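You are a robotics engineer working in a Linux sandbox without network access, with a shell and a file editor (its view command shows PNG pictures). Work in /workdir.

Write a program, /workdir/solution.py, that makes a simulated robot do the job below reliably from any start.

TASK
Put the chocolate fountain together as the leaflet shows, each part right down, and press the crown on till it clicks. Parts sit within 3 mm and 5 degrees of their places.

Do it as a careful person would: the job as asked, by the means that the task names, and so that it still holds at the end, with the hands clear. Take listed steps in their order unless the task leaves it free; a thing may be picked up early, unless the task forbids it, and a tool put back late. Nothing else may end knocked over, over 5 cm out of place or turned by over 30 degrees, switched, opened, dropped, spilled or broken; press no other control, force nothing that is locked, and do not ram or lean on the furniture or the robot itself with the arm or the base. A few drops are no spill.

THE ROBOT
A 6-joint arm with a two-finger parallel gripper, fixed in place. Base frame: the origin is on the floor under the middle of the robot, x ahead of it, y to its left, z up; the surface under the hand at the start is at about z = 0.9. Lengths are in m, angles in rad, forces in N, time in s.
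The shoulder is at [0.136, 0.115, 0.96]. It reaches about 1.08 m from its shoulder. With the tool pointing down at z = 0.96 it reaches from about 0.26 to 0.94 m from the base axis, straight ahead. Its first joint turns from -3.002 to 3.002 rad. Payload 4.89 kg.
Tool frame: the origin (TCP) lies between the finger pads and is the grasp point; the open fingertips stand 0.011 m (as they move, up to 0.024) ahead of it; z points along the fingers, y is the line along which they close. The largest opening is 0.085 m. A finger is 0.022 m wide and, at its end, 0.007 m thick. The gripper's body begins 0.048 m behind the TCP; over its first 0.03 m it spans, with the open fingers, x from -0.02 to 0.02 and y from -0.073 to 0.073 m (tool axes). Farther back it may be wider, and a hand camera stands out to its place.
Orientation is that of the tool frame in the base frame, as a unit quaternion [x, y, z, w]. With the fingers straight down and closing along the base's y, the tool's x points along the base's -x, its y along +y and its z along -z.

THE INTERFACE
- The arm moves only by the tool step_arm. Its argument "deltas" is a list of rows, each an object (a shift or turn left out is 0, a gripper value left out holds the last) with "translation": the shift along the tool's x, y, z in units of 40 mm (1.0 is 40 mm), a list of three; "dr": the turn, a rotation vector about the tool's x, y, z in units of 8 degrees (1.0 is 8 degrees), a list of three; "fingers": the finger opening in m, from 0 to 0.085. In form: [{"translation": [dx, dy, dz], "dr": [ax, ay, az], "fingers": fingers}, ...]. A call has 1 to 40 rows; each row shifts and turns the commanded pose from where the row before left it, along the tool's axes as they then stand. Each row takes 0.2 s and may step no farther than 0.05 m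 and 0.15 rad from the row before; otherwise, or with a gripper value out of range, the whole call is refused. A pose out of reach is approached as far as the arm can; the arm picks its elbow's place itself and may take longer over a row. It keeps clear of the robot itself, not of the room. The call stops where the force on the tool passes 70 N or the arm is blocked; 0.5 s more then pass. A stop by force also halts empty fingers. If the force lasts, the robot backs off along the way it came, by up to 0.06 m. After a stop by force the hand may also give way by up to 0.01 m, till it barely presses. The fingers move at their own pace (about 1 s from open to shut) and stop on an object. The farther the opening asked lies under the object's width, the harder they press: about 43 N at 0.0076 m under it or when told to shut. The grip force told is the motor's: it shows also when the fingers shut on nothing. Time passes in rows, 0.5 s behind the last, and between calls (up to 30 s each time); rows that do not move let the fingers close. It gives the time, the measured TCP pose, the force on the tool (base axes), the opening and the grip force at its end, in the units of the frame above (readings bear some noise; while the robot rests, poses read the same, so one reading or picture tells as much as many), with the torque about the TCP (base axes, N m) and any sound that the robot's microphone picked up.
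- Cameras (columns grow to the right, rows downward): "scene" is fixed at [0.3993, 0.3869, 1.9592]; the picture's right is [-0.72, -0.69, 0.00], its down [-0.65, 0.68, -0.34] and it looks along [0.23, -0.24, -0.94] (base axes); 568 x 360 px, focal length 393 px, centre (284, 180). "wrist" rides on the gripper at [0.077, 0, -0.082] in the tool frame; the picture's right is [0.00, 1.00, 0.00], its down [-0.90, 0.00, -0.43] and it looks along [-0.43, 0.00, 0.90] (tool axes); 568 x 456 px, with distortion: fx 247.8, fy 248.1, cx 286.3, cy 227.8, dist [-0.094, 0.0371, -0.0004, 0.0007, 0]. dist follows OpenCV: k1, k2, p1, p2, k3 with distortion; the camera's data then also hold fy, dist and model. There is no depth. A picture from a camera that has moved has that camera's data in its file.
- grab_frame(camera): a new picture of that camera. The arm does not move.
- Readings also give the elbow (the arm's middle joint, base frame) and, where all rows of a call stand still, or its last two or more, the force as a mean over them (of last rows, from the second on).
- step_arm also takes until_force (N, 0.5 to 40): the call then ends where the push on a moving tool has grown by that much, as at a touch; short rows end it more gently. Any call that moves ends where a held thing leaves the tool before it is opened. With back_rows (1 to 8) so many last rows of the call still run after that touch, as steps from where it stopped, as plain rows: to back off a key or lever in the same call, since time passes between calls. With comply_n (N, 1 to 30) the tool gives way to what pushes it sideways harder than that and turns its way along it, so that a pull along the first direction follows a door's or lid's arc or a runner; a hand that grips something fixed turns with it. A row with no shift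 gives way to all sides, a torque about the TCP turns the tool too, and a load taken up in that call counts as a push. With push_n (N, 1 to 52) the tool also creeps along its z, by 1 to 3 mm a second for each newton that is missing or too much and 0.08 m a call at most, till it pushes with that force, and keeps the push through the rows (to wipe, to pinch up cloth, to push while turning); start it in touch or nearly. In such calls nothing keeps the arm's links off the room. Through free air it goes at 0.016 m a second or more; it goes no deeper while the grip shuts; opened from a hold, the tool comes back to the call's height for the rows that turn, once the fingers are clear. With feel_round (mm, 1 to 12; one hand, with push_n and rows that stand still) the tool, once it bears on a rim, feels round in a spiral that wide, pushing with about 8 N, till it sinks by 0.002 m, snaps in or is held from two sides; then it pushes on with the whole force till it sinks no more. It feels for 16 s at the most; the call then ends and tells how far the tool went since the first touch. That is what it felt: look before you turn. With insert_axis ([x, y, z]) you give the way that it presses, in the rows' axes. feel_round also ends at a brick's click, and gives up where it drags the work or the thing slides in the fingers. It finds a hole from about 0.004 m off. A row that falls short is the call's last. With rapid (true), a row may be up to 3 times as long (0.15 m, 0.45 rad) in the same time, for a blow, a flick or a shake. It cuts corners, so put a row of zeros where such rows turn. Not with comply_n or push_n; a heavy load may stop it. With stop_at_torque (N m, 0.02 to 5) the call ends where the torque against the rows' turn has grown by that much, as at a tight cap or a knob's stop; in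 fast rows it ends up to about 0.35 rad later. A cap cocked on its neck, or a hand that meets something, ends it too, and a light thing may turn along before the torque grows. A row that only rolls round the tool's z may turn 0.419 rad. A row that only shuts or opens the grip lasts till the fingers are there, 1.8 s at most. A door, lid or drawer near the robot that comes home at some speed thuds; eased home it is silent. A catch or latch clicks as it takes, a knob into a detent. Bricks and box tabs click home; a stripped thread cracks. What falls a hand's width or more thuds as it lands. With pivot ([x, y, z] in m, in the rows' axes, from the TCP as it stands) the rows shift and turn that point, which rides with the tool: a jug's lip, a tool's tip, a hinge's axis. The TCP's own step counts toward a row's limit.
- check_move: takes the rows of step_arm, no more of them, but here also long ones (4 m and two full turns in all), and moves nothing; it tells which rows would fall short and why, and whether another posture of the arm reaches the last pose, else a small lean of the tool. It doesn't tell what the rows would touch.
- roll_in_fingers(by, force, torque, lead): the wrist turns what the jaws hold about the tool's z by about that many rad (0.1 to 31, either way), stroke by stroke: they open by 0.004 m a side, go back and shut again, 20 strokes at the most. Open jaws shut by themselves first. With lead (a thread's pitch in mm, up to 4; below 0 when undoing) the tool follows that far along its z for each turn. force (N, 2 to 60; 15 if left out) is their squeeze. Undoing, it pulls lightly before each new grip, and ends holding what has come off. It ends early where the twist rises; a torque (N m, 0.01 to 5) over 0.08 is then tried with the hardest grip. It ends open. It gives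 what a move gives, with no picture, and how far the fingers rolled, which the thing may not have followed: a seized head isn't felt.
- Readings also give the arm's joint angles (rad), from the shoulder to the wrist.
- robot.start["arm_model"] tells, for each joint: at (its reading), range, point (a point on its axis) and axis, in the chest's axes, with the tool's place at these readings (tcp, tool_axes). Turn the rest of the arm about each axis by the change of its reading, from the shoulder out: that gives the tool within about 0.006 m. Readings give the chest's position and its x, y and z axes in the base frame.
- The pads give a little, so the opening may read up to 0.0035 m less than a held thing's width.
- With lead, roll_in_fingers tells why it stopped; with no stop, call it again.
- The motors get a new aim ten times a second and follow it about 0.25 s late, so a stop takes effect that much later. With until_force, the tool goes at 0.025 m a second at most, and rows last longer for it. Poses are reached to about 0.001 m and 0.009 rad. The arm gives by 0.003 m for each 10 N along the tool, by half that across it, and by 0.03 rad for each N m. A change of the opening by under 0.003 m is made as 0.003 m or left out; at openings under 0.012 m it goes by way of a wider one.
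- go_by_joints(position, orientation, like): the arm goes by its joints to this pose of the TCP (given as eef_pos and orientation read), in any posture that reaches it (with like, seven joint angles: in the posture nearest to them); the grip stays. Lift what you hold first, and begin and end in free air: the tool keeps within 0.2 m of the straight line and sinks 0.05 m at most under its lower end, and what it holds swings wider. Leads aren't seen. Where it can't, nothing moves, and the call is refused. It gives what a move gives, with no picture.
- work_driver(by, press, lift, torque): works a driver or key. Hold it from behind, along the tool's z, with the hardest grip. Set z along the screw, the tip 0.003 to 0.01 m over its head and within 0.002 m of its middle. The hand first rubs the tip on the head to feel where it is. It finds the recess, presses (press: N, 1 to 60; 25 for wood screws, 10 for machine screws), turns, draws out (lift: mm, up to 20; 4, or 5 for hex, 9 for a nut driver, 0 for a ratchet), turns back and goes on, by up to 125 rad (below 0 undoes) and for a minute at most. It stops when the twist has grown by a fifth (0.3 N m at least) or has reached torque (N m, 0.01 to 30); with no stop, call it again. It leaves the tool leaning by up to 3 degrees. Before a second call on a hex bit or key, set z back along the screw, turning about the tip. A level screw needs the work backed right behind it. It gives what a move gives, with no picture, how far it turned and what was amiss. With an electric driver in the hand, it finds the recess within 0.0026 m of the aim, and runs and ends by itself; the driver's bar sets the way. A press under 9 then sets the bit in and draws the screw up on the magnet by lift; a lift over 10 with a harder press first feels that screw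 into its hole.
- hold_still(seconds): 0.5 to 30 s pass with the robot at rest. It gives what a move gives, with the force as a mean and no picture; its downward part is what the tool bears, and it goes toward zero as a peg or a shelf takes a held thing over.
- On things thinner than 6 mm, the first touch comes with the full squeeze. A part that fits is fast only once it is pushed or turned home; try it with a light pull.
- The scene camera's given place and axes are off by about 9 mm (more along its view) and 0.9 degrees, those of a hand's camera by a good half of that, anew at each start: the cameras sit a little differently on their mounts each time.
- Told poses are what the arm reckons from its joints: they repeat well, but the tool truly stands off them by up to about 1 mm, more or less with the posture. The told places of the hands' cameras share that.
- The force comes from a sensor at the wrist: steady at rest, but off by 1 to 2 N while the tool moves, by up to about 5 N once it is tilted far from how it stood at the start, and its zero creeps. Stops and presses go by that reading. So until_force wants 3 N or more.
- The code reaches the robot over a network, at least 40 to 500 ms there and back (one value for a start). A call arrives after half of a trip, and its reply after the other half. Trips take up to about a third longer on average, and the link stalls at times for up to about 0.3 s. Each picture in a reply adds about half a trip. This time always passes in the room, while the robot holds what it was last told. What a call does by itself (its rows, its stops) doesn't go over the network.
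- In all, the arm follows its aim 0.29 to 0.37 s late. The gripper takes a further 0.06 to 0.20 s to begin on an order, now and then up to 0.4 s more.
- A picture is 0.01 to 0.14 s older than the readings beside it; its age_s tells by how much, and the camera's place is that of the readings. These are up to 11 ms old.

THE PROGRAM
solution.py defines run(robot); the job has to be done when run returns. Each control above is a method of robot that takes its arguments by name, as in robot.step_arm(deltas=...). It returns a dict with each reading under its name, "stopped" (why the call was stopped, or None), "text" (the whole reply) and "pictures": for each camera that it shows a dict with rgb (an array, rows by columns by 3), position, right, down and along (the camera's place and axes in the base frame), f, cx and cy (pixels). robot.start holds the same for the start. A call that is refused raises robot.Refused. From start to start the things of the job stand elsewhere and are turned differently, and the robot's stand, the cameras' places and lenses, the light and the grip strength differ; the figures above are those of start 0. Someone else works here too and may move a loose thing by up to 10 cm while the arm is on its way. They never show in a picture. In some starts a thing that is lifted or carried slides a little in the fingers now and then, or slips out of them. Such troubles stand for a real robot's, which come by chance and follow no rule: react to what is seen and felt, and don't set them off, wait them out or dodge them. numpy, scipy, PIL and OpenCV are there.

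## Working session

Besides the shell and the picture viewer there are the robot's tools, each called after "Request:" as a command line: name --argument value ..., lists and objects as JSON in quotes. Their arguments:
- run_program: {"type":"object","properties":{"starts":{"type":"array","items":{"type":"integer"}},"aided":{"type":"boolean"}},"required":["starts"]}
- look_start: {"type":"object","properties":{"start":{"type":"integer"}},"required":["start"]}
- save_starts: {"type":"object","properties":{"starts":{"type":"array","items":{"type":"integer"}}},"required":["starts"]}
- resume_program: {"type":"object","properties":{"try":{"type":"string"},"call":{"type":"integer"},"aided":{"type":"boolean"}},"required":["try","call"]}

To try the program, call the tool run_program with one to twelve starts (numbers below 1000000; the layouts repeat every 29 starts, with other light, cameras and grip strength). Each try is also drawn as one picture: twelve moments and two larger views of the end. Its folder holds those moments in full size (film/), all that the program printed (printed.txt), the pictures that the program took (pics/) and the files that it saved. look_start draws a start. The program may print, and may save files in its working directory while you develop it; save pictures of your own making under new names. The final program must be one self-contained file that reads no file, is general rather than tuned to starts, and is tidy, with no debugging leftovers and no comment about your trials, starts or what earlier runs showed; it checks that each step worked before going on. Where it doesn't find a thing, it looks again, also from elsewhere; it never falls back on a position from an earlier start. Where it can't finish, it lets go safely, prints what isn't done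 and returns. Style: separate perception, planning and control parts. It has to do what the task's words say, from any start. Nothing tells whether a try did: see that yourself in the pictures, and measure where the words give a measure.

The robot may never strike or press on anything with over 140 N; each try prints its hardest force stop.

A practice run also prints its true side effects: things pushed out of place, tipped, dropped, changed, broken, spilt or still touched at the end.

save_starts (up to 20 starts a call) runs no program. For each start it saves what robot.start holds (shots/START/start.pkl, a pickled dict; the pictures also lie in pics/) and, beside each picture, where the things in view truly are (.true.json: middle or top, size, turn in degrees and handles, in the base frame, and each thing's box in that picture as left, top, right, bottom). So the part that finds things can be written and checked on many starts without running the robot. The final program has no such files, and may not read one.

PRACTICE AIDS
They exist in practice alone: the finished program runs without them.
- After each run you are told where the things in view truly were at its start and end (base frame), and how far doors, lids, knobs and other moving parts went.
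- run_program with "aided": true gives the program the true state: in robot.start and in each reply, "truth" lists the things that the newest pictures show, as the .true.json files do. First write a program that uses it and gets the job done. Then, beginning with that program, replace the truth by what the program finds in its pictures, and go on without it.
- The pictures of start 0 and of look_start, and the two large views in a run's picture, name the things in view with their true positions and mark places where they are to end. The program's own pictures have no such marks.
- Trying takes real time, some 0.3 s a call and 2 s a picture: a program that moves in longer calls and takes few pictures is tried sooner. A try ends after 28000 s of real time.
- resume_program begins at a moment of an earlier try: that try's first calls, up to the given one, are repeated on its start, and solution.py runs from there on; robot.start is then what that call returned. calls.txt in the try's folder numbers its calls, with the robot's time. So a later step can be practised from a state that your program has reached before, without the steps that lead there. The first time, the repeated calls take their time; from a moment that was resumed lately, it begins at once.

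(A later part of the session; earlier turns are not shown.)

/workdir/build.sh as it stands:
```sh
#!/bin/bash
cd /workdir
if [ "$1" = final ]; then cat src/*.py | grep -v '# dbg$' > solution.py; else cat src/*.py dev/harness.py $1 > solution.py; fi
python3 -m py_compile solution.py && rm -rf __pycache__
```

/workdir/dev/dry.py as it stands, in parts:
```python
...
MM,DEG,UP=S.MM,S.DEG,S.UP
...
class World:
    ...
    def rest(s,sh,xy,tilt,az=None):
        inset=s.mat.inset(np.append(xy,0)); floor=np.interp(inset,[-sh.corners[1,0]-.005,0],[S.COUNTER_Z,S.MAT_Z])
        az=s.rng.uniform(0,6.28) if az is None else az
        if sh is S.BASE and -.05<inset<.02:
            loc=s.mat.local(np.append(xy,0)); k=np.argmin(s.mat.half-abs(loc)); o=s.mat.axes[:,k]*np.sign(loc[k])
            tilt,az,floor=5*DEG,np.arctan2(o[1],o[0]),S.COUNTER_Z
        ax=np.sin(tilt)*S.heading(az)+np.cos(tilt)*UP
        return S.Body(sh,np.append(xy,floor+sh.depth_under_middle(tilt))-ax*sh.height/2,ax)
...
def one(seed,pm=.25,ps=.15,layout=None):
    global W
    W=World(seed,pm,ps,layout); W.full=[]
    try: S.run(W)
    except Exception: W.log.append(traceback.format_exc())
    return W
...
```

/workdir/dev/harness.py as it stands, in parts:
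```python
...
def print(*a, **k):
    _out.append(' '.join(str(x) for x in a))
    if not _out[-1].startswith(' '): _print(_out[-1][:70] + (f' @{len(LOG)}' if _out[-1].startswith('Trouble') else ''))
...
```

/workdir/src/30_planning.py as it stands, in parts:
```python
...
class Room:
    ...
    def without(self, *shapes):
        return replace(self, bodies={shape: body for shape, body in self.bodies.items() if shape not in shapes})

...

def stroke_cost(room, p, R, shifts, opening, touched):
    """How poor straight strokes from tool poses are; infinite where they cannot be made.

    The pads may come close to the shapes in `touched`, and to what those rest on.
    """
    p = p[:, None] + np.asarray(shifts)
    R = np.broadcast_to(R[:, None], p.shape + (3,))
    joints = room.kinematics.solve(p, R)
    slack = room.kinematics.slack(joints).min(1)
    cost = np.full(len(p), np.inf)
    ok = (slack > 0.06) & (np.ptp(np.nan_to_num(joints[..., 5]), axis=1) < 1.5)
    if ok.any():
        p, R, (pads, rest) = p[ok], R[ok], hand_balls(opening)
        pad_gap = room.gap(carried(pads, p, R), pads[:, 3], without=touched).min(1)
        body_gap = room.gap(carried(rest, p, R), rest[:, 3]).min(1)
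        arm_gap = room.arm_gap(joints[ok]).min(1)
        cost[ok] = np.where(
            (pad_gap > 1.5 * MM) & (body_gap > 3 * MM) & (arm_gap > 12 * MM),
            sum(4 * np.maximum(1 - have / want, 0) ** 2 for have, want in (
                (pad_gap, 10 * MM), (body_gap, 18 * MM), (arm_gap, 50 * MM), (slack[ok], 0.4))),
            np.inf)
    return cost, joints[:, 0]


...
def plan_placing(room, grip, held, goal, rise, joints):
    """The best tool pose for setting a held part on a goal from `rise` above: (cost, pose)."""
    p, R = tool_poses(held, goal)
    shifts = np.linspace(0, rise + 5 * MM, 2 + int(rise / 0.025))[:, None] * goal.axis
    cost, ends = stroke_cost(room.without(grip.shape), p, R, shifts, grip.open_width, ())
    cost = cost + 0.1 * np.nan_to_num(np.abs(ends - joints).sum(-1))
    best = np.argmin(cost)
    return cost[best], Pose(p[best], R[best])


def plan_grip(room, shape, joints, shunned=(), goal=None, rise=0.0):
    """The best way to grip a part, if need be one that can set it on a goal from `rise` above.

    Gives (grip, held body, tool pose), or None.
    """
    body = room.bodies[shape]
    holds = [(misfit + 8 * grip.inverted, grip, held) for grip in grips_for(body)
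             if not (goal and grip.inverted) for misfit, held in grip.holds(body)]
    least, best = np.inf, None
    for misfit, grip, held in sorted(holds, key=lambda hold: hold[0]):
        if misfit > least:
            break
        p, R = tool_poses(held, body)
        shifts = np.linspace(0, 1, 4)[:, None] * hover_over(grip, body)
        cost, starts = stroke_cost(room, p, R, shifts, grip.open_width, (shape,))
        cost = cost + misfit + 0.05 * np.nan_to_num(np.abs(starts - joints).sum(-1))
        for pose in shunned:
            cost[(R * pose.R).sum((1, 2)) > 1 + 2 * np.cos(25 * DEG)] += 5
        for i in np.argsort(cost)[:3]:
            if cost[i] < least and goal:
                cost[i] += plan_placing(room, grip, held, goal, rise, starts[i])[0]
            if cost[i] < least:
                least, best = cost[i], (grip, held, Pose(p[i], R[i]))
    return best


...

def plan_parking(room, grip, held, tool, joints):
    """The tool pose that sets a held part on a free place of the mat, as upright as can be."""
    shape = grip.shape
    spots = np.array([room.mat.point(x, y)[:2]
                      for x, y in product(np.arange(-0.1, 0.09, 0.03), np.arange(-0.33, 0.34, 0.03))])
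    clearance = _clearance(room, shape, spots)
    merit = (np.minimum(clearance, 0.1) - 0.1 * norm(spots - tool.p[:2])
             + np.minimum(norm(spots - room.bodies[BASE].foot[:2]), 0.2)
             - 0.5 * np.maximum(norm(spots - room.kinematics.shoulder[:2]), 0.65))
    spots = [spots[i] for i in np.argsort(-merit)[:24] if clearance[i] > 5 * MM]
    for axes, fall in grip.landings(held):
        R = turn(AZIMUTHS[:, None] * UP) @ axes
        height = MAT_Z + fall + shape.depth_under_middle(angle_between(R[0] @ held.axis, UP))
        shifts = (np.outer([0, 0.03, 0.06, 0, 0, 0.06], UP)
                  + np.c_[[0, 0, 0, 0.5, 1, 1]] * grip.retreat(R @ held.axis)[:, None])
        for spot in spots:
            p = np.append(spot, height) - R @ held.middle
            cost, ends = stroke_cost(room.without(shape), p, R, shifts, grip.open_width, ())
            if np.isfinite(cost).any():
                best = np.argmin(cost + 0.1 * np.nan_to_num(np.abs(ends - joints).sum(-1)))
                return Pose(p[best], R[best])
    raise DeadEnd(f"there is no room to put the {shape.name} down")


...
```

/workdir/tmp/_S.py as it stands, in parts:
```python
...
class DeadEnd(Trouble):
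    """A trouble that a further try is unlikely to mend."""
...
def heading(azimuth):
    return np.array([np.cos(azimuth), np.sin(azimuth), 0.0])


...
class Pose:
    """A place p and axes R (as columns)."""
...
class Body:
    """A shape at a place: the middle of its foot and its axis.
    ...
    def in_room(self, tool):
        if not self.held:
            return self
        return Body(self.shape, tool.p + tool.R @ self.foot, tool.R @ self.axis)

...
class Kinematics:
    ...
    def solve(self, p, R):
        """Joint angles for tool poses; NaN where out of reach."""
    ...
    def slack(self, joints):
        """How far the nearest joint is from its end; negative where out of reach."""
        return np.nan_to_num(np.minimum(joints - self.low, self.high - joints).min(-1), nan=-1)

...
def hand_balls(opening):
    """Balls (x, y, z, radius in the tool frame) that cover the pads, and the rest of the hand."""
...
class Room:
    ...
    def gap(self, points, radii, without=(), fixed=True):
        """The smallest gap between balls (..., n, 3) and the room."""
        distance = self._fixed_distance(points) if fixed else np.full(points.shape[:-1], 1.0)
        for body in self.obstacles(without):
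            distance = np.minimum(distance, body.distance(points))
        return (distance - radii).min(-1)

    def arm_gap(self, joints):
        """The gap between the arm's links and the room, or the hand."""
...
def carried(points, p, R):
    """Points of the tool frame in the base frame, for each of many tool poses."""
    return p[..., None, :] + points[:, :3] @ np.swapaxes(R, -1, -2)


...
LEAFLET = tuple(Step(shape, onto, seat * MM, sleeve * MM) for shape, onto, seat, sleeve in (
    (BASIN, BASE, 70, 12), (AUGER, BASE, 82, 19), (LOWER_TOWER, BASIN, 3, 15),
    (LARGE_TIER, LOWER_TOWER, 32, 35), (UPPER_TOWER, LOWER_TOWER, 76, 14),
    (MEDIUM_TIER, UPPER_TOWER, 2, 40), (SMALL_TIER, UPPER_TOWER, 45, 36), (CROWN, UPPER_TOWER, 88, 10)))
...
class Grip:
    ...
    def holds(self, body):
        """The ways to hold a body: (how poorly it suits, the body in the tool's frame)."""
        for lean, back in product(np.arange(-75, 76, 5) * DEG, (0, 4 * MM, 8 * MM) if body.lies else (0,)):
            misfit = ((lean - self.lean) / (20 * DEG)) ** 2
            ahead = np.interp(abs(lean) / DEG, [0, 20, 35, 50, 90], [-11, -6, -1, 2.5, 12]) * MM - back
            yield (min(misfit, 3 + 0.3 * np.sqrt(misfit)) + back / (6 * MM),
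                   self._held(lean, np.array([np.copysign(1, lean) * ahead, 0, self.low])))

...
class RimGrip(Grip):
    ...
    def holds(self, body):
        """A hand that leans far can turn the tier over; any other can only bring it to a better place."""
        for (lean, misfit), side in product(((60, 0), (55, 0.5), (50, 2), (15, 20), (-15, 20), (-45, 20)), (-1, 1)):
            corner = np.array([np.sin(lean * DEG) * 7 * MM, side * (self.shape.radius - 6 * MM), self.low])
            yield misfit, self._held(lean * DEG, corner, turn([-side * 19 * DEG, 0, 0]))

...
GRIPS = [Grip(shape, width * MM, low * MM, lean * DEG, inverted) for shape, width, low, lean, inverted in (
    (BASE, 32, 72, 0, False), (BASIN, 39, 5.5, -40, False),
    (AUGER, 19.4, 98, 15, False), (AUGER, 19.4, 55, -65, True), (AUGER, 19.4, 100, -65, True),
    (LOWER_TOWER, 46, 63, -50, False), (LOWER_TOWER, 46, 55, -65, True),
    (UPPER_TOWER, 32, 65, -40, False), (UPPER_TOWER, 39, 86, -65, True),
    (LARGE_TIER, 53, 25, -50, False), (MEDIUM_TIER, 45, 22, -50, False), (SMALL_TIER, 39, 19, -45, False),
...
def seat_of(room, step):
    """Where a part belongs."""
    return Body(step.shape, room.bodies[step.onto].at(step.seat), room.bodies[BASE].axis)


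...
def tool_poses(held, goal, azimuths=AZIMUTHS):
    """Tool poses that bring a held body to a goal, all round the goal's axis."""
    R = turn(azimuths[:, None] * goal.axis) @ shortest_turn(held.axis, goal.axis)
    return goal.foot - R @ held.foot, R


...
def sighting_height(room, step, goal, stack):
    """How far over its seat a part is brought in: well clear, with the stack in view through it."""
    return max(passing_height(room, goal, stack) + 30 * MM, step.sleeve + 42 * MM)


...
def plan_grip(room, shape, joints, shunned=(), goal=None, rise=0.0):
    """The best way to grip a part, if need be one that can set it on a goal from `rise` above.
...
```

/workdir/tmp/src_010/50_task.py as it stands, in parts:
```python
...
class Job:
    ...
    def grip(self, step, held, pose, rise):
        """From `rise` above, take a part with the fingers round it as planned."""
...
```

```bash
cd /workdir && cat dev/dry.py; nproc
```

```text
"""Task logic and planning against an ideal world with moved and dropped parts."""
import sys,time,traceback,builtins
from t12 import *
from dataclasses import replace
MM,DEG,UP=S.MM,S.DEG,S.UP
W=None
class Refused(Exception): pass
class World:
    Refused=Refused
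    def __init__(s,seed,pm,ps,layout=None):
        s.rng=np.random.default_rng(seed); s.pm,s.ps=pm,ps
        s.start,room=true_room(seed%29 if layout is None else layout); s.mat=room.mat; s.K=room.kinematics
        s.truth=dict(room.bodies); s.log=[]; s.stack=[S.BASE]; s.moved=set(); s.hits=[]
        if S.BASE not in s.truth: s.truth[S.BASE]=s.rest(S.BASE,s.mat.point(0,0)[:2],0)
        s.truth[S.BASE]=s.rest(S.BASE,s.truth[S.BASE].middle[:2],0)
        for sh in S.SHAPES:
            if sh not in s.truth: s.scatter(sh,s.mat.point(-.2,s.rng.uniform(-.2,.3))[:2],.1,sh.rests[1] if 'tower' in sh.name else 0)
        s.pose=S.Pose(np.array(s.start['eef_pos']),Rotation.from_quat(s.start['orientation']).as_matrix())
        s.opening=.085; s.held=None; s.calls=0; s.pressed=False
    def rest(s,sh,xy,tilt,az=None):
        inset=s.mat.inset(np.append(xy,0)); floor=np.interp(inset,[-sh.corners[1,0]-.005,0],[S.COUNTER_Z,S.MAT_Z])
        az=s.rng.uniform(0,6.28) if az is None else az
        if sh is S.BASE and -.05<inset<.02:
            loc=s.mat.local(np.append(xy,0)); k=np.argmin(s.mat.half-abs(loc)); o=s.mat.axes[:,k]*np.sign(loc[k])
            tilt,az,floor=5*DEG,np.arctan2(o[1],o[0]),S.COUNTER_Z
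        ax=np.sin(tilt)*S.heading(az)+np.cos(tilt)*UP
        return S.Body(sh,np.append(xy,floor+sh.depth_under_middle(tilt))-ax*sh.height/2,ax)
    def scatter(s,sh,xy,far,tilt):
        for k in range(400):
            p=xy+s.rng.uniform(.3,1)*(far+k*5e-4)*S.heading(s.rng.uniform(0,6.28))[:2]
            x,y=s.mat.local(np.append(p,0))
            b=s.rest(sh,p,tilt); pts=S.body_balls(b); loc=s.mat.local(pts[:,:3])
            if x<-.36 or loc[:,0].max()>.165 or abs(y)>.45: continue
            if all((o.distance(pts[:,:3])-pts[:,3]).min()>.004 and o.distance(b.middle)>0 and (o.lies or S.norm(o.middle[:2]-p)>o.shape.radius) for q,o in s.truth.items() if q is not sh): break
        s.truth[sh]=b; return b
    def reply(s,stopped=None,text=''):
        s.calls+=1
        if s.calls>2500: raise RuntimeError('endless')
        return dict(eef_pos=s.pose.p,orientation=Rotation.from_matrix(s.pose.R).as_quat(),contact_force=[0,0,0],opening=s.opening,text=text,stopped=stopped)
    def hold_still(s,seconds): return s.reply()
    def seat(s,sh):
        if len(s.stack)<9 and S.LEAFLET[len(s.stack)-1].shape is sh:
            st=S.LEAFLET[len(s.stack)-1]; return S.Body(sh,s.truth[st.onto].at(st.seat),s.truth[S.BASE].axis)
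    def touches(s,pose):
        if s.held is None:
            if S.CROWN in s.stack and abs(s.opening-S.PRESS_OPENING)<1e-6:
                return (pose.p+pose.R[:,2]*S.fingertip(s.opening))[2]-.011*abs(pose.R[2,0])<s.truth[S.CROWN].top[2]
            return False
        b=s.held.in_room(pose); seat=s.seat(b.shape)
        if seat and S.norm(S.across(b.foot-seat.foot,seat.axis))<.005: return (b.foot-seat.foot)@seat.axis<0
        return b.middle[2]-b.shape.depth_under_middle(b.tilt)<(S.MAT_Z if s.mat.inset(b.middle)>0 else S.COUNTER_Z)-1e-4
    def step_arm(s,deltas,until_force=None):
        if 'fingers' in deltas[0]: return s.fingers(deltas[0]['fingers'])
        poses=[]; why=None
        slip=s.rng.integers(len(deltas)) if s.held and s.held.shape is not S.BASE and len(deltas)>8 and not until_force and s.rng.random()<s.ps else -1
        for i,r in enumerate(deltas):
            t,w=np.array(r['translation'])*.04,np.array(r['dr'])*8*DEG
            if S.norm(t)>.05 or S.norm(w)>.15 or not np.isfinite(t).all(): raise Refused('row too long')
            a=s.pose
            for k in (np.linspace(0,1,41)[1:] if until_force else [1]):
                s.pose=S.Pose(a.p+a.R@t*k,a.R@S.turn(w*k))
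                if until_force and (a.R@t)[2]<0 and s.touches(s.pose): why='as much as was asked'; break
            poses.append(s.pose)
            if why or i==slip: break
        s.check(poses)
        if slip>=0:
            sh=s.held.shape; s.held=None; s.opening=0
            b=s.scatter(sh,s.pose.p[:2],.1,s.rng.choice([t for t in sh.rests if not 5*DEG<t<45*DEG])); why='the held thing left the tool'
            s.log.append(f'slip {sh.name} {b.middle*1e3} {b.tilt/DEG:.0f}')
        text=''
        if not until_force and s.held is None and s.touches(s.pose) and not s.pressed: s.pressed=True; text='heard: snap'
        return s.reply(why,text)
    def check(s,poses):
        p,R=np.array([q.p for q in poses]),np.array([q.R for q in poses]); J=s.K.solve(p,R)
        if s.K.slack(J).min()<-.15: s.hits.append(f'reach@{s.calls}'); return
        g=s.job.grip.shape if s.job.grip else None
        room=S.Room(s.K,s.mat,s.truth,False); pads,rest=S.hand_balls(s.opening)
        gaps=dict(hand=room.gap(S.carried(rest,p,R),rest[:,3]).min(),pads=room.gap(S.carried(pads,p,R),pads[:,3],(g,)).min(),arm=room.arm_gap(J).min())
        if s.held:
            b=S.body_balls(s.held); gaps['held']=room.gap(S.carried(b,p,R),b[:,3],s.stack if S.norm((s.held.in_room(poses[-1]).middle-s.truth[S.BASE].middle)[:2])<.03 or S.norm((s.held.in_room(poses[0]).middle-s.truth[S.BASE].middle)[:2])<.03 else (),fixed=False).min() if g is not S.BASE else 1
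        s.hits+=[f'{k}{v*1e3:.0f}({g and g.name})@{s.calls}' for k,v in gaps.items() if v<-.002]
    def fingers(s,o):
        g=s.job.grip
        if o==0:
            b=s.truth.pop(g.shape); s.held=g.squared(b.in_hand(s.pose)); s.opening=g.width-1.5*MM
            if g.shape is not S.BASE and g.shape in s.stack: s.stack.remove(g.shape)
            return s.reply()
        s.opening=o
        if s.held:
            b=s.held.in_room(s.pose); sh=b.shape; s.held=None; seat=s.seat(sh)
            if seat and S.norm(b.foot-seat.foot)<.006: s.truth[sh]=seat; s.stack.append(sh)
            else:
                rim=isinstance(g,S.RimGrip); steady=np.arctan2(sh.corners[1,0],sh.height/2)
                tilt=0 if b.tilt<(75*DEG if rim else steady) else np.pi if b.tilt>135*DEG and np.pi in sh.rests else min(sh.rests[1:] or [0],key=lambda t:abs(t-b.tilt))
                s.truth[sh]=s.rest(sh,b.middle[:2],tilt,np.arctan2(b.axis[1],b.axis[0])); s.log.append(f'park {sh.name} {b.middle*1e3} {b.tilt/DEG:.0f}>{tilt/DEG:.0f}')
        return s.reply()
    def look(s):
        g=s.job.grip
        if g and s.held is None and g.shape in s.truth and abs(s.opening-g.open_width)<1e-6 and g.shape not in s.moved and g.shape is not S.AUGER and g.shape not in s.stack[1:]:
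            s.moved.add(g.shape); b=s.truth[g.shape]
            if s.rng.random()<(.7 if g.shape is S.BASE else s.pm):
                b=s.scatter(g.shape,b.middle[:2],.1,b.tilt if b.tilt>45*DEG else 0); s.log.append(f'moved {g.shape.name} {b.middle*1e3}')
        return 'view'
def true(b):
    return W.held if b.held else W.truth.get(b.shape)
def close(b):
    t=true(b); return t is not None and S.norm(t.middle-b.middle)<.012 and t.axis@b.axis>.9
S.Arm.look=lambda self:W.look(); S.Arm.look_from_above=lambda self:'view'
S.debug=lambda *a:None; S.truth_error=lambda b:''
_fm=S.find_mat
S.find_mat=lambda v:W.mat if not v or v[0]=='view' else _fm(v); S.red_spots=lambda *a:None
S.detect=lambda sh,*a:(.9,W.truth[sh]); S.calibrate=lambda b,v:b
S.support=lambda b,v,o=():.8 if v and close(b) else .1
S.fit=lambda gs,*a,**k:[true(g.body) if close(g.body) else g.body for g in gs]
S.is_gone=lambda b,v,o:bool(v) and not close(b) and S.norm(b.middle[:2]-W.pose.p[:2])<.3
S.find_near=lambda b,*a:(.8,true(b)) if close(b) else (.1,b)
S.find_askew=lambda b,*a:(.1,b)
S.find_parts=lambda shs,v,*a:[(.9,W.truth[sh]) for sh in shs if sh in W.truth and v]
S.find_stack=lambda st,*a:(.8,[W.truth[b.shape] for b in st])
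S.find_in_hand=lambda h,*a:(.8,W.held)
def out(*a,**k):
    t=' '.join(map(str,a))
    if not t.startswith(' ') and not t.startswith('gone'): W.log.append(t)
    W.full.append(t)
S.print=out
_init=S.Job.__init__
def init(self,robot): _init(self,robot); W.job=self
S.Job.__init__=init
def one(seed,pm=.25,ps=.15,layout=None):
    global W
    W=World(seed,pm,ps,layout); W.full=[]
    try: S.run(W)
    except Exception: W.log.append(traceback.format_exc())
    return W
if __name__=='__main__':
    np.set_printoptions(precision=0)
    lay=[int(x) for x in sys.argv[3].split(',')] if len(sys.argv)>3 else None
    for seed in range(int(sys.argv[1]),int(sys.argv[2])):
        t=time.time(); w=one(seed,layout=lay[seed%len(lay)] if lay else None)
        odd=[l for l in w.log if l.startswith(('Trouble','Giving','Trace')) and 'has been moved' not in l and 'left the tool' not in l]
        print(seed,'OK ' if w.pressed else 'FAIL',w.calls,f'{time.time()-t:.0f}s','slips',sum(l.startswith('slip') for l in w.log),[l[9:] for l in w.full if l.startswith('  strays')][:4] or '',sorted(set(odd)),w.hits[:4],flush=True)
        if not w.pressed: print('    '+'\n    '.join(w.log[-14:]),flush=True)
2
```

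```bash
cd /workdir && ./build.sh >/dev/null; cd dev && cat t12.py | head -40; cat > dry1.py <<'E'
from dry import *
import dry
np.set_printoptions(precision=2,suppress=True)
for seed in map(int,sys.argv[1:]):
    w=one(seed)
    print(seed,w.pressed)
    k=[i for i,l in enumerate(w.full) if l.startswith(' auger')][0]
    print('\n'.join(l for l in w.full[k:k+60] if l.startswith(('  grip','  park','Trouble',' auger','aside'))))
    print('\n'.join(w.log[:12]))
E
timeout 550 python3 dry1.py 526
```

```text
from logs import *
import time
def true_room(s):
    st=pickle.load(open(f'/workdir/shots/{s}/start.pkl','rb'))
    t=json.load(open(sorted(glob.glob(f'/workdir/shots/{s}/pics/*scene.true.json'))[0]))
    t=t if isinstance(t,list) else t.get('things',t)
    room=S.Room(S.Kinematics(st)); room.unsure=False
    room.mat=S.find_mat([S.View(st['pictures']['scene'],S.Mount())])
    for o in t:
        if o['name'] in NAMES and o['tilt']<45:
            sh=NAMES[o['name']]; room.bodies[sh]=S.Body(sh,np.array(o['centre'])-S.UP*sh.height/2,S.UP)
    return st,room
if __name__=='__main__':
  for s in range(29):
    st,room=true_room(s)
    j=room.kinematics.solve(np.array(st['eef_pos']),Rotation.from_quat(st['orientation']).as_matrix())
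    out=[]
    for step in S.LEAFLET:
        goal=S.Body(step.shape,room.bodies[step.onto].at(step.seat),S.UP)
        if step.shape in room.bodies:
            g=S.grip_for(room.bodies[step.shape])
            plan=S.plan_grip(room,g,j,[],lambda h,j:0)
            if plan is None: out.append('  NONE   ')
            else:
                held,pose=plan
                c,_=S.stroke_cost(room,pose.p[None],pose.R[None],np.linspace(0,1,4)[:,None]*S.hover_over(g,room.bodies[step.shape]),g.open_width,(g.shape,))
                out.append(f'{c[0]:4.1f}/{np.arctan2(-held.axis[0], -held.axis[2])/S.DEG:4.0f}')
        else: out.append('    -    ')
        room.bodies[step.shape]=goal
    print(f'{s:2d}',' '.join(out))
526 False
 auger
  grip lean 15 z [ 0.18 -0.18 -0.97] True
Trouble: the held thing left the tool.
 auger
aside: basin
  grip lean -40 z [-0.32  0.56 -0.77] False
  park [0.79 0.58 0.94] tilt 0 z [ 0.    0.64 -0.77]
aside: auger
  grip lean 115 z [-0.2   0.37 -0.91] False
  park [0.74 0.02 0.94] tilt 90 z [-0.3   0.3  -0.91]
  grip lean -40 z [ 0.    0.64 -0.77] True
 auger
  grip lean 120 z [-0.33  0.38 -0.87] False
  park [0.7  0.05 0.94] tilt 90 z [-0.35  0.35 -0.87]
moved basin [760.9  605.79 925.5 ]
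Trouble: the basin has been moved.
slip auger [805.58 268.25 917.7 ] 90
Trouble: the held thing left the tool.
aside: basin
park basin [794.   590.   925.25] 0>0
aside: auger
park auger [704.    50.   917.45] 90>90
park auger [704.    50.   917.45] 90>90
park auger [704.    50.   917.45] 90>90
park auger [704.    50.   917.45] 90>90
park auger [704.    50.   917.45] 90>90
```

```bash
cd /workdir/dev && cat > dry2.py <<'E'
from dry import *
import dry
np.set_printoptions(precision=2,suppress=True,linewidth=200)
w=one(526)
room=w.job.room
A=w.truth[S.AUGER]; room.bodies[S.AUGER]=A
print(A.foot,A.axis,{b.shape.name:b.middle for b in room.bodies.values()},room.unsure, room.peg)
j=w.job.arm.joints
for az in range(0,360,30):
    ax=S.heading(az*DEG); b=S.Body(S.AUGER,A.middle-ax*.076,ax); room.bodies[S.AUGER]=b
    step=S.LEAFLET[1]; goal=S.seat_of(room,step); rise=S.sighting_height(room,step,goal,[S.BASE,S.BASIN])
    d=S.plan_grip(room,S.AUGER,j,(),goal,rise); p=S.plan_grip(room,S.AUGER,j)
    f=lambda p: p and (round(np.arctan2(-p[1].axis[0],-p[1].axis[2])/DEG),p[2].R[:,2])
    print(az,f(d),f(p))
room.bodies[S.AUGER]=A
g=S.GRIPS[2]
for mis,held in g.holds(A):
    p,R=S.tool_poses(held,A); i=np.argmin(R[:,2,2])
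    if R[i,2,2]>-.7: continue
    J=room.kinematics.solve(p[i],R[i]); pads,rest=S.hand_balls(g.open_width)
    print(round(np.arctan2(-held.axis[0],-held.axis[2])/DEG),R[i,:,2],J,room.kinematics.slack(J),room.gap(S.carried(pads,p[i],R[i]),pads[:,3],(S.AUGER,))*1e3,room.gap(S.carried(rest,p[i],R[i]),rest[:,3])*1e3,room.arm_gap(J)*1e3)
E
timeout 550 python3 dry2.py
```

```text
[ 0.76 -0.    0.92] [-0.71  0.71  0.  ] {'base': array([0.71, 0.25, 0.96]), 'large tier': array([ 0.84, -0.06,  0.93]), 'medium tier': array([ 0.68, -0.07,  0.92]), 'small tier': array([0.66, 0.39, 0.92]), 'lower tower': array([0.65, 0.13, 0.95]), 'upper tower': array([0.63, 0.47, 0.96]), 'crown': array([0.85, 0.38, 0.92]), 'basin': array([0.71, 0.25, 1.  ]), 'auger': array([0.7 , 0.05, 0.92])} False Body(shape=<S.Shape object at 0x7f8af7caba50>, foot=array([0.83, 0.1 , 0.91]), axis=array([0., 0., 1.]), held=False)
0 (75, array([-0.26,  0.  , -0.97])) (75, array([-0.26,  0.  , -0.97]))
30 (60, array([-0.43, -0.25, -0.87])) (60, array([-0.43, -0.25, -0.87]))
60 (65, array([-0.25, -0.34, -0.91])) (65, array([-0.25, -0.34, -0.91]))
90 None (105, array([ 0.  ,  0.26, -0.97]))
120 None (115, array([-0.21,  0.37, -0.91]))
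150 None (105, array([-0.26,  0.07, -0.96]))
180 None (-105, array([-0.26, -0.  , -0.97]))
210 (75, array([ 0.26,  0.07, -0.96])) (75, array([ 0.26,  0.07, -0.96]))
240 (65, array([ 0.21,  0.37, -0.91])) (65, array([ 0.21,  0.37, -0.91]))
270 (75, array([-0.  ,  0.26, -0.97])) (75, array([-0.  ,  0.26, -0.97]))
300 (75, array([-0.19,  0.19, -0.96])) (75, array([-0.19,  0.19, -0.96]))
330 (60, array([-0.43,  0.25, -0.87])) (60, array([-0.43,  0.25, -0.87]))
-75 [ 0.12 -0.25 -0.96] [0.01 0.38 1.75 2.24 1.82 0.76] 1.071777667479716 -5.698358547750301 -11.432281116054963 92.01059386655739
-75 [ 0.12 -0.25 -0.96] [0.01 0.37 1.74 2.23 1.82 0.76] 1.0717240921614137 -1.7152308846248268 -7.619616539050966 92.00667431740686
-75 [ 0.12 -0.25 -0.96] [0.01 0.37 1.74 2.22 1.82 0.77] 1.0716706175089084 2.2678967785006474 -3.8920493694410556 92.00277504863926
-70 [ 0.23 -0.25 -0.94] [0.01 0.35 1.84 2.42 1.83 0.76] 1.0225978895521368 -4.736717657271957 -15.324135847064467 90.60766719428692
-70 [ 0.23 -0.25 -0.94] [0.01 0.34 1.84 2.41 1.83 0.76] 1.0271574731074642 -0.7374791776342785 -11.347849993634526 90.60545083267668
-70 [ 0.23 -0.25 -0.94] [0.01 0.34 1.83 2.4  1.83 0.76] 1.0318109100816153 3.2617593020032896 -7.5 90.60323574694453
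-65 [ 0.34 -0.26 -0.9 ] [0.01 0.33 1.93 2.62 1.84 0.77] 0.9306824315011872 -6.1702724256982835 -19.216979089208035 89.98764080331281
-65 [ 0.34 -0.26 -0.9 ] [0.01 0.32 1.93 2.61 1.84 0.77] 0.9339952054262006 -2.178551461385844 -15.260924647532498 90.00006122246809
-65 [ 0.34 -0.26 -0.9 ] [0.01 0.32 1.92 2.6  1.84 0.77] 0.9374058288091025 1.8131695029264847 -11.230048706791607 90.01249993168736
-60 [ 0.29 -0.42 -0.86] [0.09 0.38 1.87 2.54 2.03 0.78] 0.8659648676957792 -7.3791152029566955 -22.5 66.71340259283996
-60 [ 0.29 -0.42 -0.86] [0.09 0.37 1.87 2.53 2.03 0.78] 0.865833138887937 -3.399568187624266 -21.5 66.699649683821
-60 [ 0.29 -0.42 -0.86] [0.09 0.37 1.86 2.52 2.03 0.78] 0.8657016683839833 0.5799788277081638 -18.684927093632673 66.68593917209745
-55 [ 0.41 -0.4  -0.82] [0.09 0.37 1.97 2.77 2.02 0.77] 0.8708638426878341 -5.8769987482499255 -29.402586495256802 67.29786043589245
-55 [ 0.41 -0.4  -0.82] [0.09 0.36 1.97 2.76 2.02 0.77] 0.8708795565654315 -1.8771184817028521 -25.427588497602564 67.29961737553353
-55 [ 0.41 -0.4  -0.82] [0.09 0.36 1.96 2.75 2.02 0.77] 0.870895272580301 2.1227617848441103 -21.442392784392055 67.30137463738397
-50 [ 0.52 -0.38 -0.76] [0.08 0.38 2.05 3.01 2.01 0.78] 0.8086441873983992 -8.691611063025015 -31.13845853834199 68.40692539287524
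-50 [ 0.52 -0.38 -0.76] [0.08 0.37 2.05 3.   2.01 0.78] 0.8099547073761921 -4.724821590387171 -28.272077938642145 68.44844944592157
-50 [ 0.52 -0.38 -0.76] [0.08 0.36 2.05 2.99 2.01 0.78] 0.8113713095657196 -0.7580321177494379 -24.99218940641788 68.49008457648206
-45 [ 0.5  -0.5  -0.71] [0.14 0.43 2.02 2.99 2.17 0.75] 0.7206480667228794 -6.367726095245549 -36.50000000000001 48.77577627189736
-45 [ 0.5  -0.5  -0.71] [0.14 0.42 2.02 2.98 2.17 0.75] 0.7206480667228794 -2.367726095245545 -35.1690481051547 48.77577627189733
-45 [ 0.5  -0.5  -0.71] [0.14 0.41 2.01 2.97 2.17 0.75] 0.7206480667228794 1.6322739047544585 -32.4853068170368 48.77577627189733
45 [ 0.54 -0.46 -0.7 ] [ 0.12  0.42  2.05  3.07  2.12 -2.37] 0.6801213450793053 -7.982194497256287 -32.5 54.784786990957095
45 [ 0.54 -0.46 -0.7 ] [ 0.12  0.41  2.05  3.06  2.12 -2.37] 0.6797488372058553 -3.9943680270278468 -31.807611844574883 54.810084204643005
45 [ 0.54 -0.46 -0.7 ] [ 0.12  0.41  2.05  3.05  2.12 -2.37] 0.6793760232704114 -0.006541556799296872 -29.489135566778664 54.8354235500817
50 [ 0.47 -0.43 -0.77] [ 0.11  0.39  2.01  2.91  2.07 -2.37] 0.6842851696622558 -6.852836270561599 -35.40983005625053 60.744175380253175
50 [ 0.47 -0.43 -0.77] [ 0.11  0.38  2.01  2.9   2.07 -2.37] 0.6841022390810538 -2.8556438908118844 -31.6592291538653 60.754452453366994
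50 [ 0.47 -0.43 -0.77] [ 0.11  0.38  2.01  2.89  2.07 -2.37] 0.6839192346306309 1.14154848893783 -27.761797705126273 60.76473815785718
55 [ 0.4  -0.41 -0.82] [ 0.09  0.37  1.96  2.76  2.03 -2.37] 0.6869220735332058 -5.757127510281287 -29.231397704060182 66.45854407204064
55 [ 0.4  -0.41 -0.82] [ 0.09  0.36  1.96  2.75  2.03 -2.37] 0.6869322851632682 -1.7571360583892828 -25.29968153189242 66.45808547534737
55 [ 0.4  -0.41 -0.82] [ 0.09  0.36  1.96  2.74  2.03 -2.37] 0.6869424965633937 2.2428553935027216 -21.340396748662503 66.45762690141387
60 [ 0.33 -0.38 -0.87] [ 0.07  0.36  1.91  2.61  1.98 -2.37] 0.6885121766264213 -6.15042625659806 -25.0 71.91002686415685
60 [ 0.33 -0.38 -0.87] [ 0.07  0.36  1.9   2.6   1.98 -2.37] 0.6887137965908323 -2.1537433044215817 -22.0 71.90317400767037
60 [ 0.33 -0.38 -0.87] [ 0.07  0.35  1.9   2.58  1.98 -2.37] 0.6889153271210882 1.8429396477547852 -18.000000000000004 71.89632859104289
65 [ 0.25 -0.35 -0.9 ] [ 0.06  0.37  1.85  2.46  1.94 -2.36] 0.6894577704899305 -6.461488170719839 -19.15967033215845 77.09573271295555
65 [ 0.25 -0.35 -0.9 ] [ 0.06  0.36  1.84  2.45  1.94 -2.36] 0.6898447448505269 -2.473855059628102 -15.860589701950145 77.08670476850962
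65 [ 0.25 -0.35 -0.9 ] [ 0.06  0.35  1.84  2.44  1.94 -2.36] 0.6902313906649558 1.5137780514636354 -13.299532720483652 77.07769944434145
70 [ 0.16 -0.32 -0.93] [ 0.04  0.38  1.78  2.32  1.9  -2.36] 0.6900921009632937 -6.70770659457692 -16.5 82.023796341356
70 [ 0.16 -0.32 -0.93] [ 0.04  0.37  1.77  2.31  1.9  -2.36] 0.6906548904908254 -2.734581137563138 -12.5 82.0165648658612
70 [ 0.16 -0.32 -0.93] [ 0.04  0.37  1.77  2.3   1.9  -2.36] 0.6912169869941631 1.2385443194505328 -8.5 82.00937185662171
75 [ 0.26 -0.11 -0.96] [-0.06  0.32  1.88  2.46  1.66 -2.41] 0.6433839610972623 -6.041424007478255 -7.287984337924852 110.47120087676556
75 [ 0.26 -0.11 -0.96] [-0.06  0.31  1.87  2.45  1.66 -2.41] 0.6428087500980708 -2.065143601288563 -3.6871335863887316 110.487270730883
75 [ 0.26 -0.11 -0.96] [-0.06  0.3   1.87  2.44  1.66 -2.41] 0.642232862228366 1.9111368049011288 -2.0 110.50337946209434
```

```bash
cd /workdir && cp -r src tmp/src_030 && python3 - <<'E'
p='src/30_planning.py'
s=open(p).read()
old=s[s.index("        for spot in spots:\n            p = np.append(spot, height) - R @ held.middle"):s.index('    raise DeadEnd(f"there is no room to put')]
new='''        poses = []
        for spot in spots:
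            p = np.append(spot, height) - R @ held.middle
            cost, ends = stroke_cost(room.without(shape), p, R, shifts, grip.open_width, ())
            for i in np.argsort(cost + 0.1 * joint_travel(ends, joints))[:np.isfinite(cost).sum():3]:
                poses.append(Pose(p[i], R[i]))
                if isinstance(grip, RimGrip) or _can_be_righted(room, held.in_room(poses[-1]), joints):
                    return poses[-1]
        if poses:
            return poses[0]
'''
s=s.replace(old,new)
s=s.replace('''def plan_parking(room, grip, held, tool, joints):
''','''def _can_be_righted(room, body, joints):
    """Whether a part that is put down like this stands, or leaves room for the grip that stands it up."""
    if not body.lies:
        return True
    plan = plan_grip(replace(room, bodies={**room.bodies, body.shape: body}), body.shape, joints)
    return plan is not None and not plan[0].inverted


def plan_parking(room, grip, held, tool, joints):
''')
s=s.replace("np.nan_to_num(np.abs(ends - joints).sum(-1))","joint_travel(ends, joints)")
s=s.replace("np.nan_to_num(np.abs(starts - joints).sum(-1))","joint_travel(starts, joints)")
s=s.replace('''def stroke_cost(room, p, R, shifts, opening, touched):
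''','''def joint_travel(postures, joints):
    return np.nan_to_num(np.abs(postures - joints).sum(-1))


def stroke_cost(room, p, R, shifts, opening, touched):
''')
open(p,'w').write(s)
E
./build.sh; diff tmp/src_030/30_planning.py src/30_planning.py; cd dev; (timeout 550 python3 dry.py 526 527 > ../tmp/d1.txt &  timeout 550 python3 dry.py 534 535 > ../tmp/d2.txt; wait); cat ../tmp/d1.txt ../tmp/d2.txt
```

```text
282a283,286
> def joint_travel(postures, joints):
>     return np.nan_to_num(np.abs(postures - joints).sum(-1))
> 
> 
329c333
<     cost = cost + 0.1 * np.nan_to_num(np.abs(ends - joints).sum(-1))
---
>     cost = cost + 0.1 * joint_travel(ends, joints)
349c353
<         cost = cost + misfit + 0.05 * np.nan_to_num(np.abs(starts - joints).sum(-1))
---
>         cost = cost + misfit + 0.05 * joint_travel(starts, joints)
397a402,409
> def _can_be_righted(room, body, joints):
>     """Whether a part that is put down like this stands, or leaves room for the grip that stands it up."""
>     if not body.lies:
>         return True
>     plan = plan_grip(replace(room, bodies={**room.bodies, body.shape: body}), body.shape, joints)
>     return plan is not None and not plan[0].inverted
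> 
> 
412a425
>         poses = []
416,418c429,434
<             if np.isfinite(cost).any():
<                 best = np.argmin(cost + 0.1 * np.nan_to_num(np.abs(ends - joints).sum(-1)))
<                 return Pose(p[best], R[best])
---
>             for i in np.argsort(cost + 0.1 * joint_travel(ends, joints))[:np.isfinite(cost).sum():3]:
>                 poses.append(Pose(p[i], R[i]))
>                 if isinstance(grip, RimGrip) or _can_be_righted(room, held.in_room(poses[-1]), joints):
>                     return poses[-1]
>         if poses:
>             return poses[0]
430c446
<             best = np.argmin(cost + 0.1 * np.nan_to_num(np.abs(ends - joints).sum(-1)))
---
>             best = np.argmin(cost + 0.1 * joint_travel(ends, joints))
526 OK  238 17s slips 1  [] []
534 OK  300 11s slips 2  [] []
```

```bash
cd /workdir/dev; (timeout 570 python3 dry.py 500 540 > ../tmp/d1.txt &  timeout 570 python3 dry.py 540 580 > ../tmp/d2.txt; wait); cat ../tmp/d1.txt ../tmp/d2.txt | cut -c1-200 | grep -v "\[\] \[\]$"; cat ../tmp/d1.txt ../tmp/d2.txt | grep -c " OK "
```

```text
512 FAIL 83 23s slips 2  ['Giving up: there is no way to grip the auger.', 'Trouble: there is no way to grip the auger.'] []
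    slip basin [764. 384. 926.] 0
    Trouble: the held thing left the tool.
    slip auger [825. 102. 918.] 90
    Trouble: the held thing left the tool.
    Trouble: there is no way to grip the auger.
    Trouble: there is no way to grip the auger.
    Trouble: there is no way to grip the auger.
    Giving up: there is no way to grip the auger.
    Not done: set on the auger, set on the lower tower, set on the large tier, set on the upper tower, set on the medium tier, set on the small tier, set on the crown, press the crown on.
515 FAIL 79 45s slips 1  ['Giving up: there is no way to grip the auger.', 'Trouble: there is no way to grip the auger.'] []
    moved basin [750. 486. 926.]
    Trouble: the basin has been moved.
    slip auger [592. 290. 910.] 90
    Trouble: the held thing left the tool.
    Trouble: there is no way to grip the auger.
    Trouble: there is no way to grip the auger.
    Trouble: there is no way to grip the auger.
    Giving up: there is no way to grip the auger.
    Not done: set on the auger, set on the lower tower, set on the large tier, set on the upper tower, set on the medium tier, set on the small tier, set on the crown, press the crown on.
517 OK  307 34s slips 4 ['0.0'] [] ['held-9(auger)@66', 'held-4(auger)@95']
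78
```

```bash
cd /workdir && ./build.sh final && md5sum solution.py && wc -l solution.py && grep -n -i "debug\|truth\|dbg\|open(\|start [0-9]\|trial\|earlier" solution.py; awk 'length>120{print FILENAME": "FNR": "length}' solution.py; python3 -m pyflakes solution.py 2>&1 | head; python3 - <<'E'
import ast,re
s=open('/workdir/solution.py').read(); t=ast.parse(s)
names=[n.name for n in ast.walk(t) if isinstance(n,(ast.FunctionDef,ast.ClassDef))]
for n in t.body:
    if isinstance(n,ast.Assign):
        for x in ast.walk(n.targets[0]):
            if isinstance(x,ast.Name): names.append(x.id)
print([n for n in names if len(re.findall(r'\b'+n+r'\b',s))<2])
# unused locals
for f in ast.walk(t):
    if isinstance(f,ast.FunctionDef):
        st={x.id for x in ast.walk(f) if isinstance(x,ast.Name) and isinstance(x.ctx,ast.Store)}|{a.arg for a in f.args.args}
        ld={x.id for x in ast.walk(f) if isinstance(x,ast.Name) and isinstance(x.ctx,ast.Load)}
        u=st-ld-{'_','self'}
        if u: print(f.name,u)
E
grep -n "print(" solution.py
```

```text
fe53d4693290de95eca98919c01ac5fa  solution.py
2011 solution.py
python3.13: No module named pyflakes
[]
holds {'body'}
1971:                print(f"Trouble: {trouble}.")
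1993:            print("The fountain is put together and its crown has clicked.")
1995:            print("Not done: " + ", ".join([*left, "press the crown on"]) + ".")
2005:            print(f"Giving up: {trouble}.")
```

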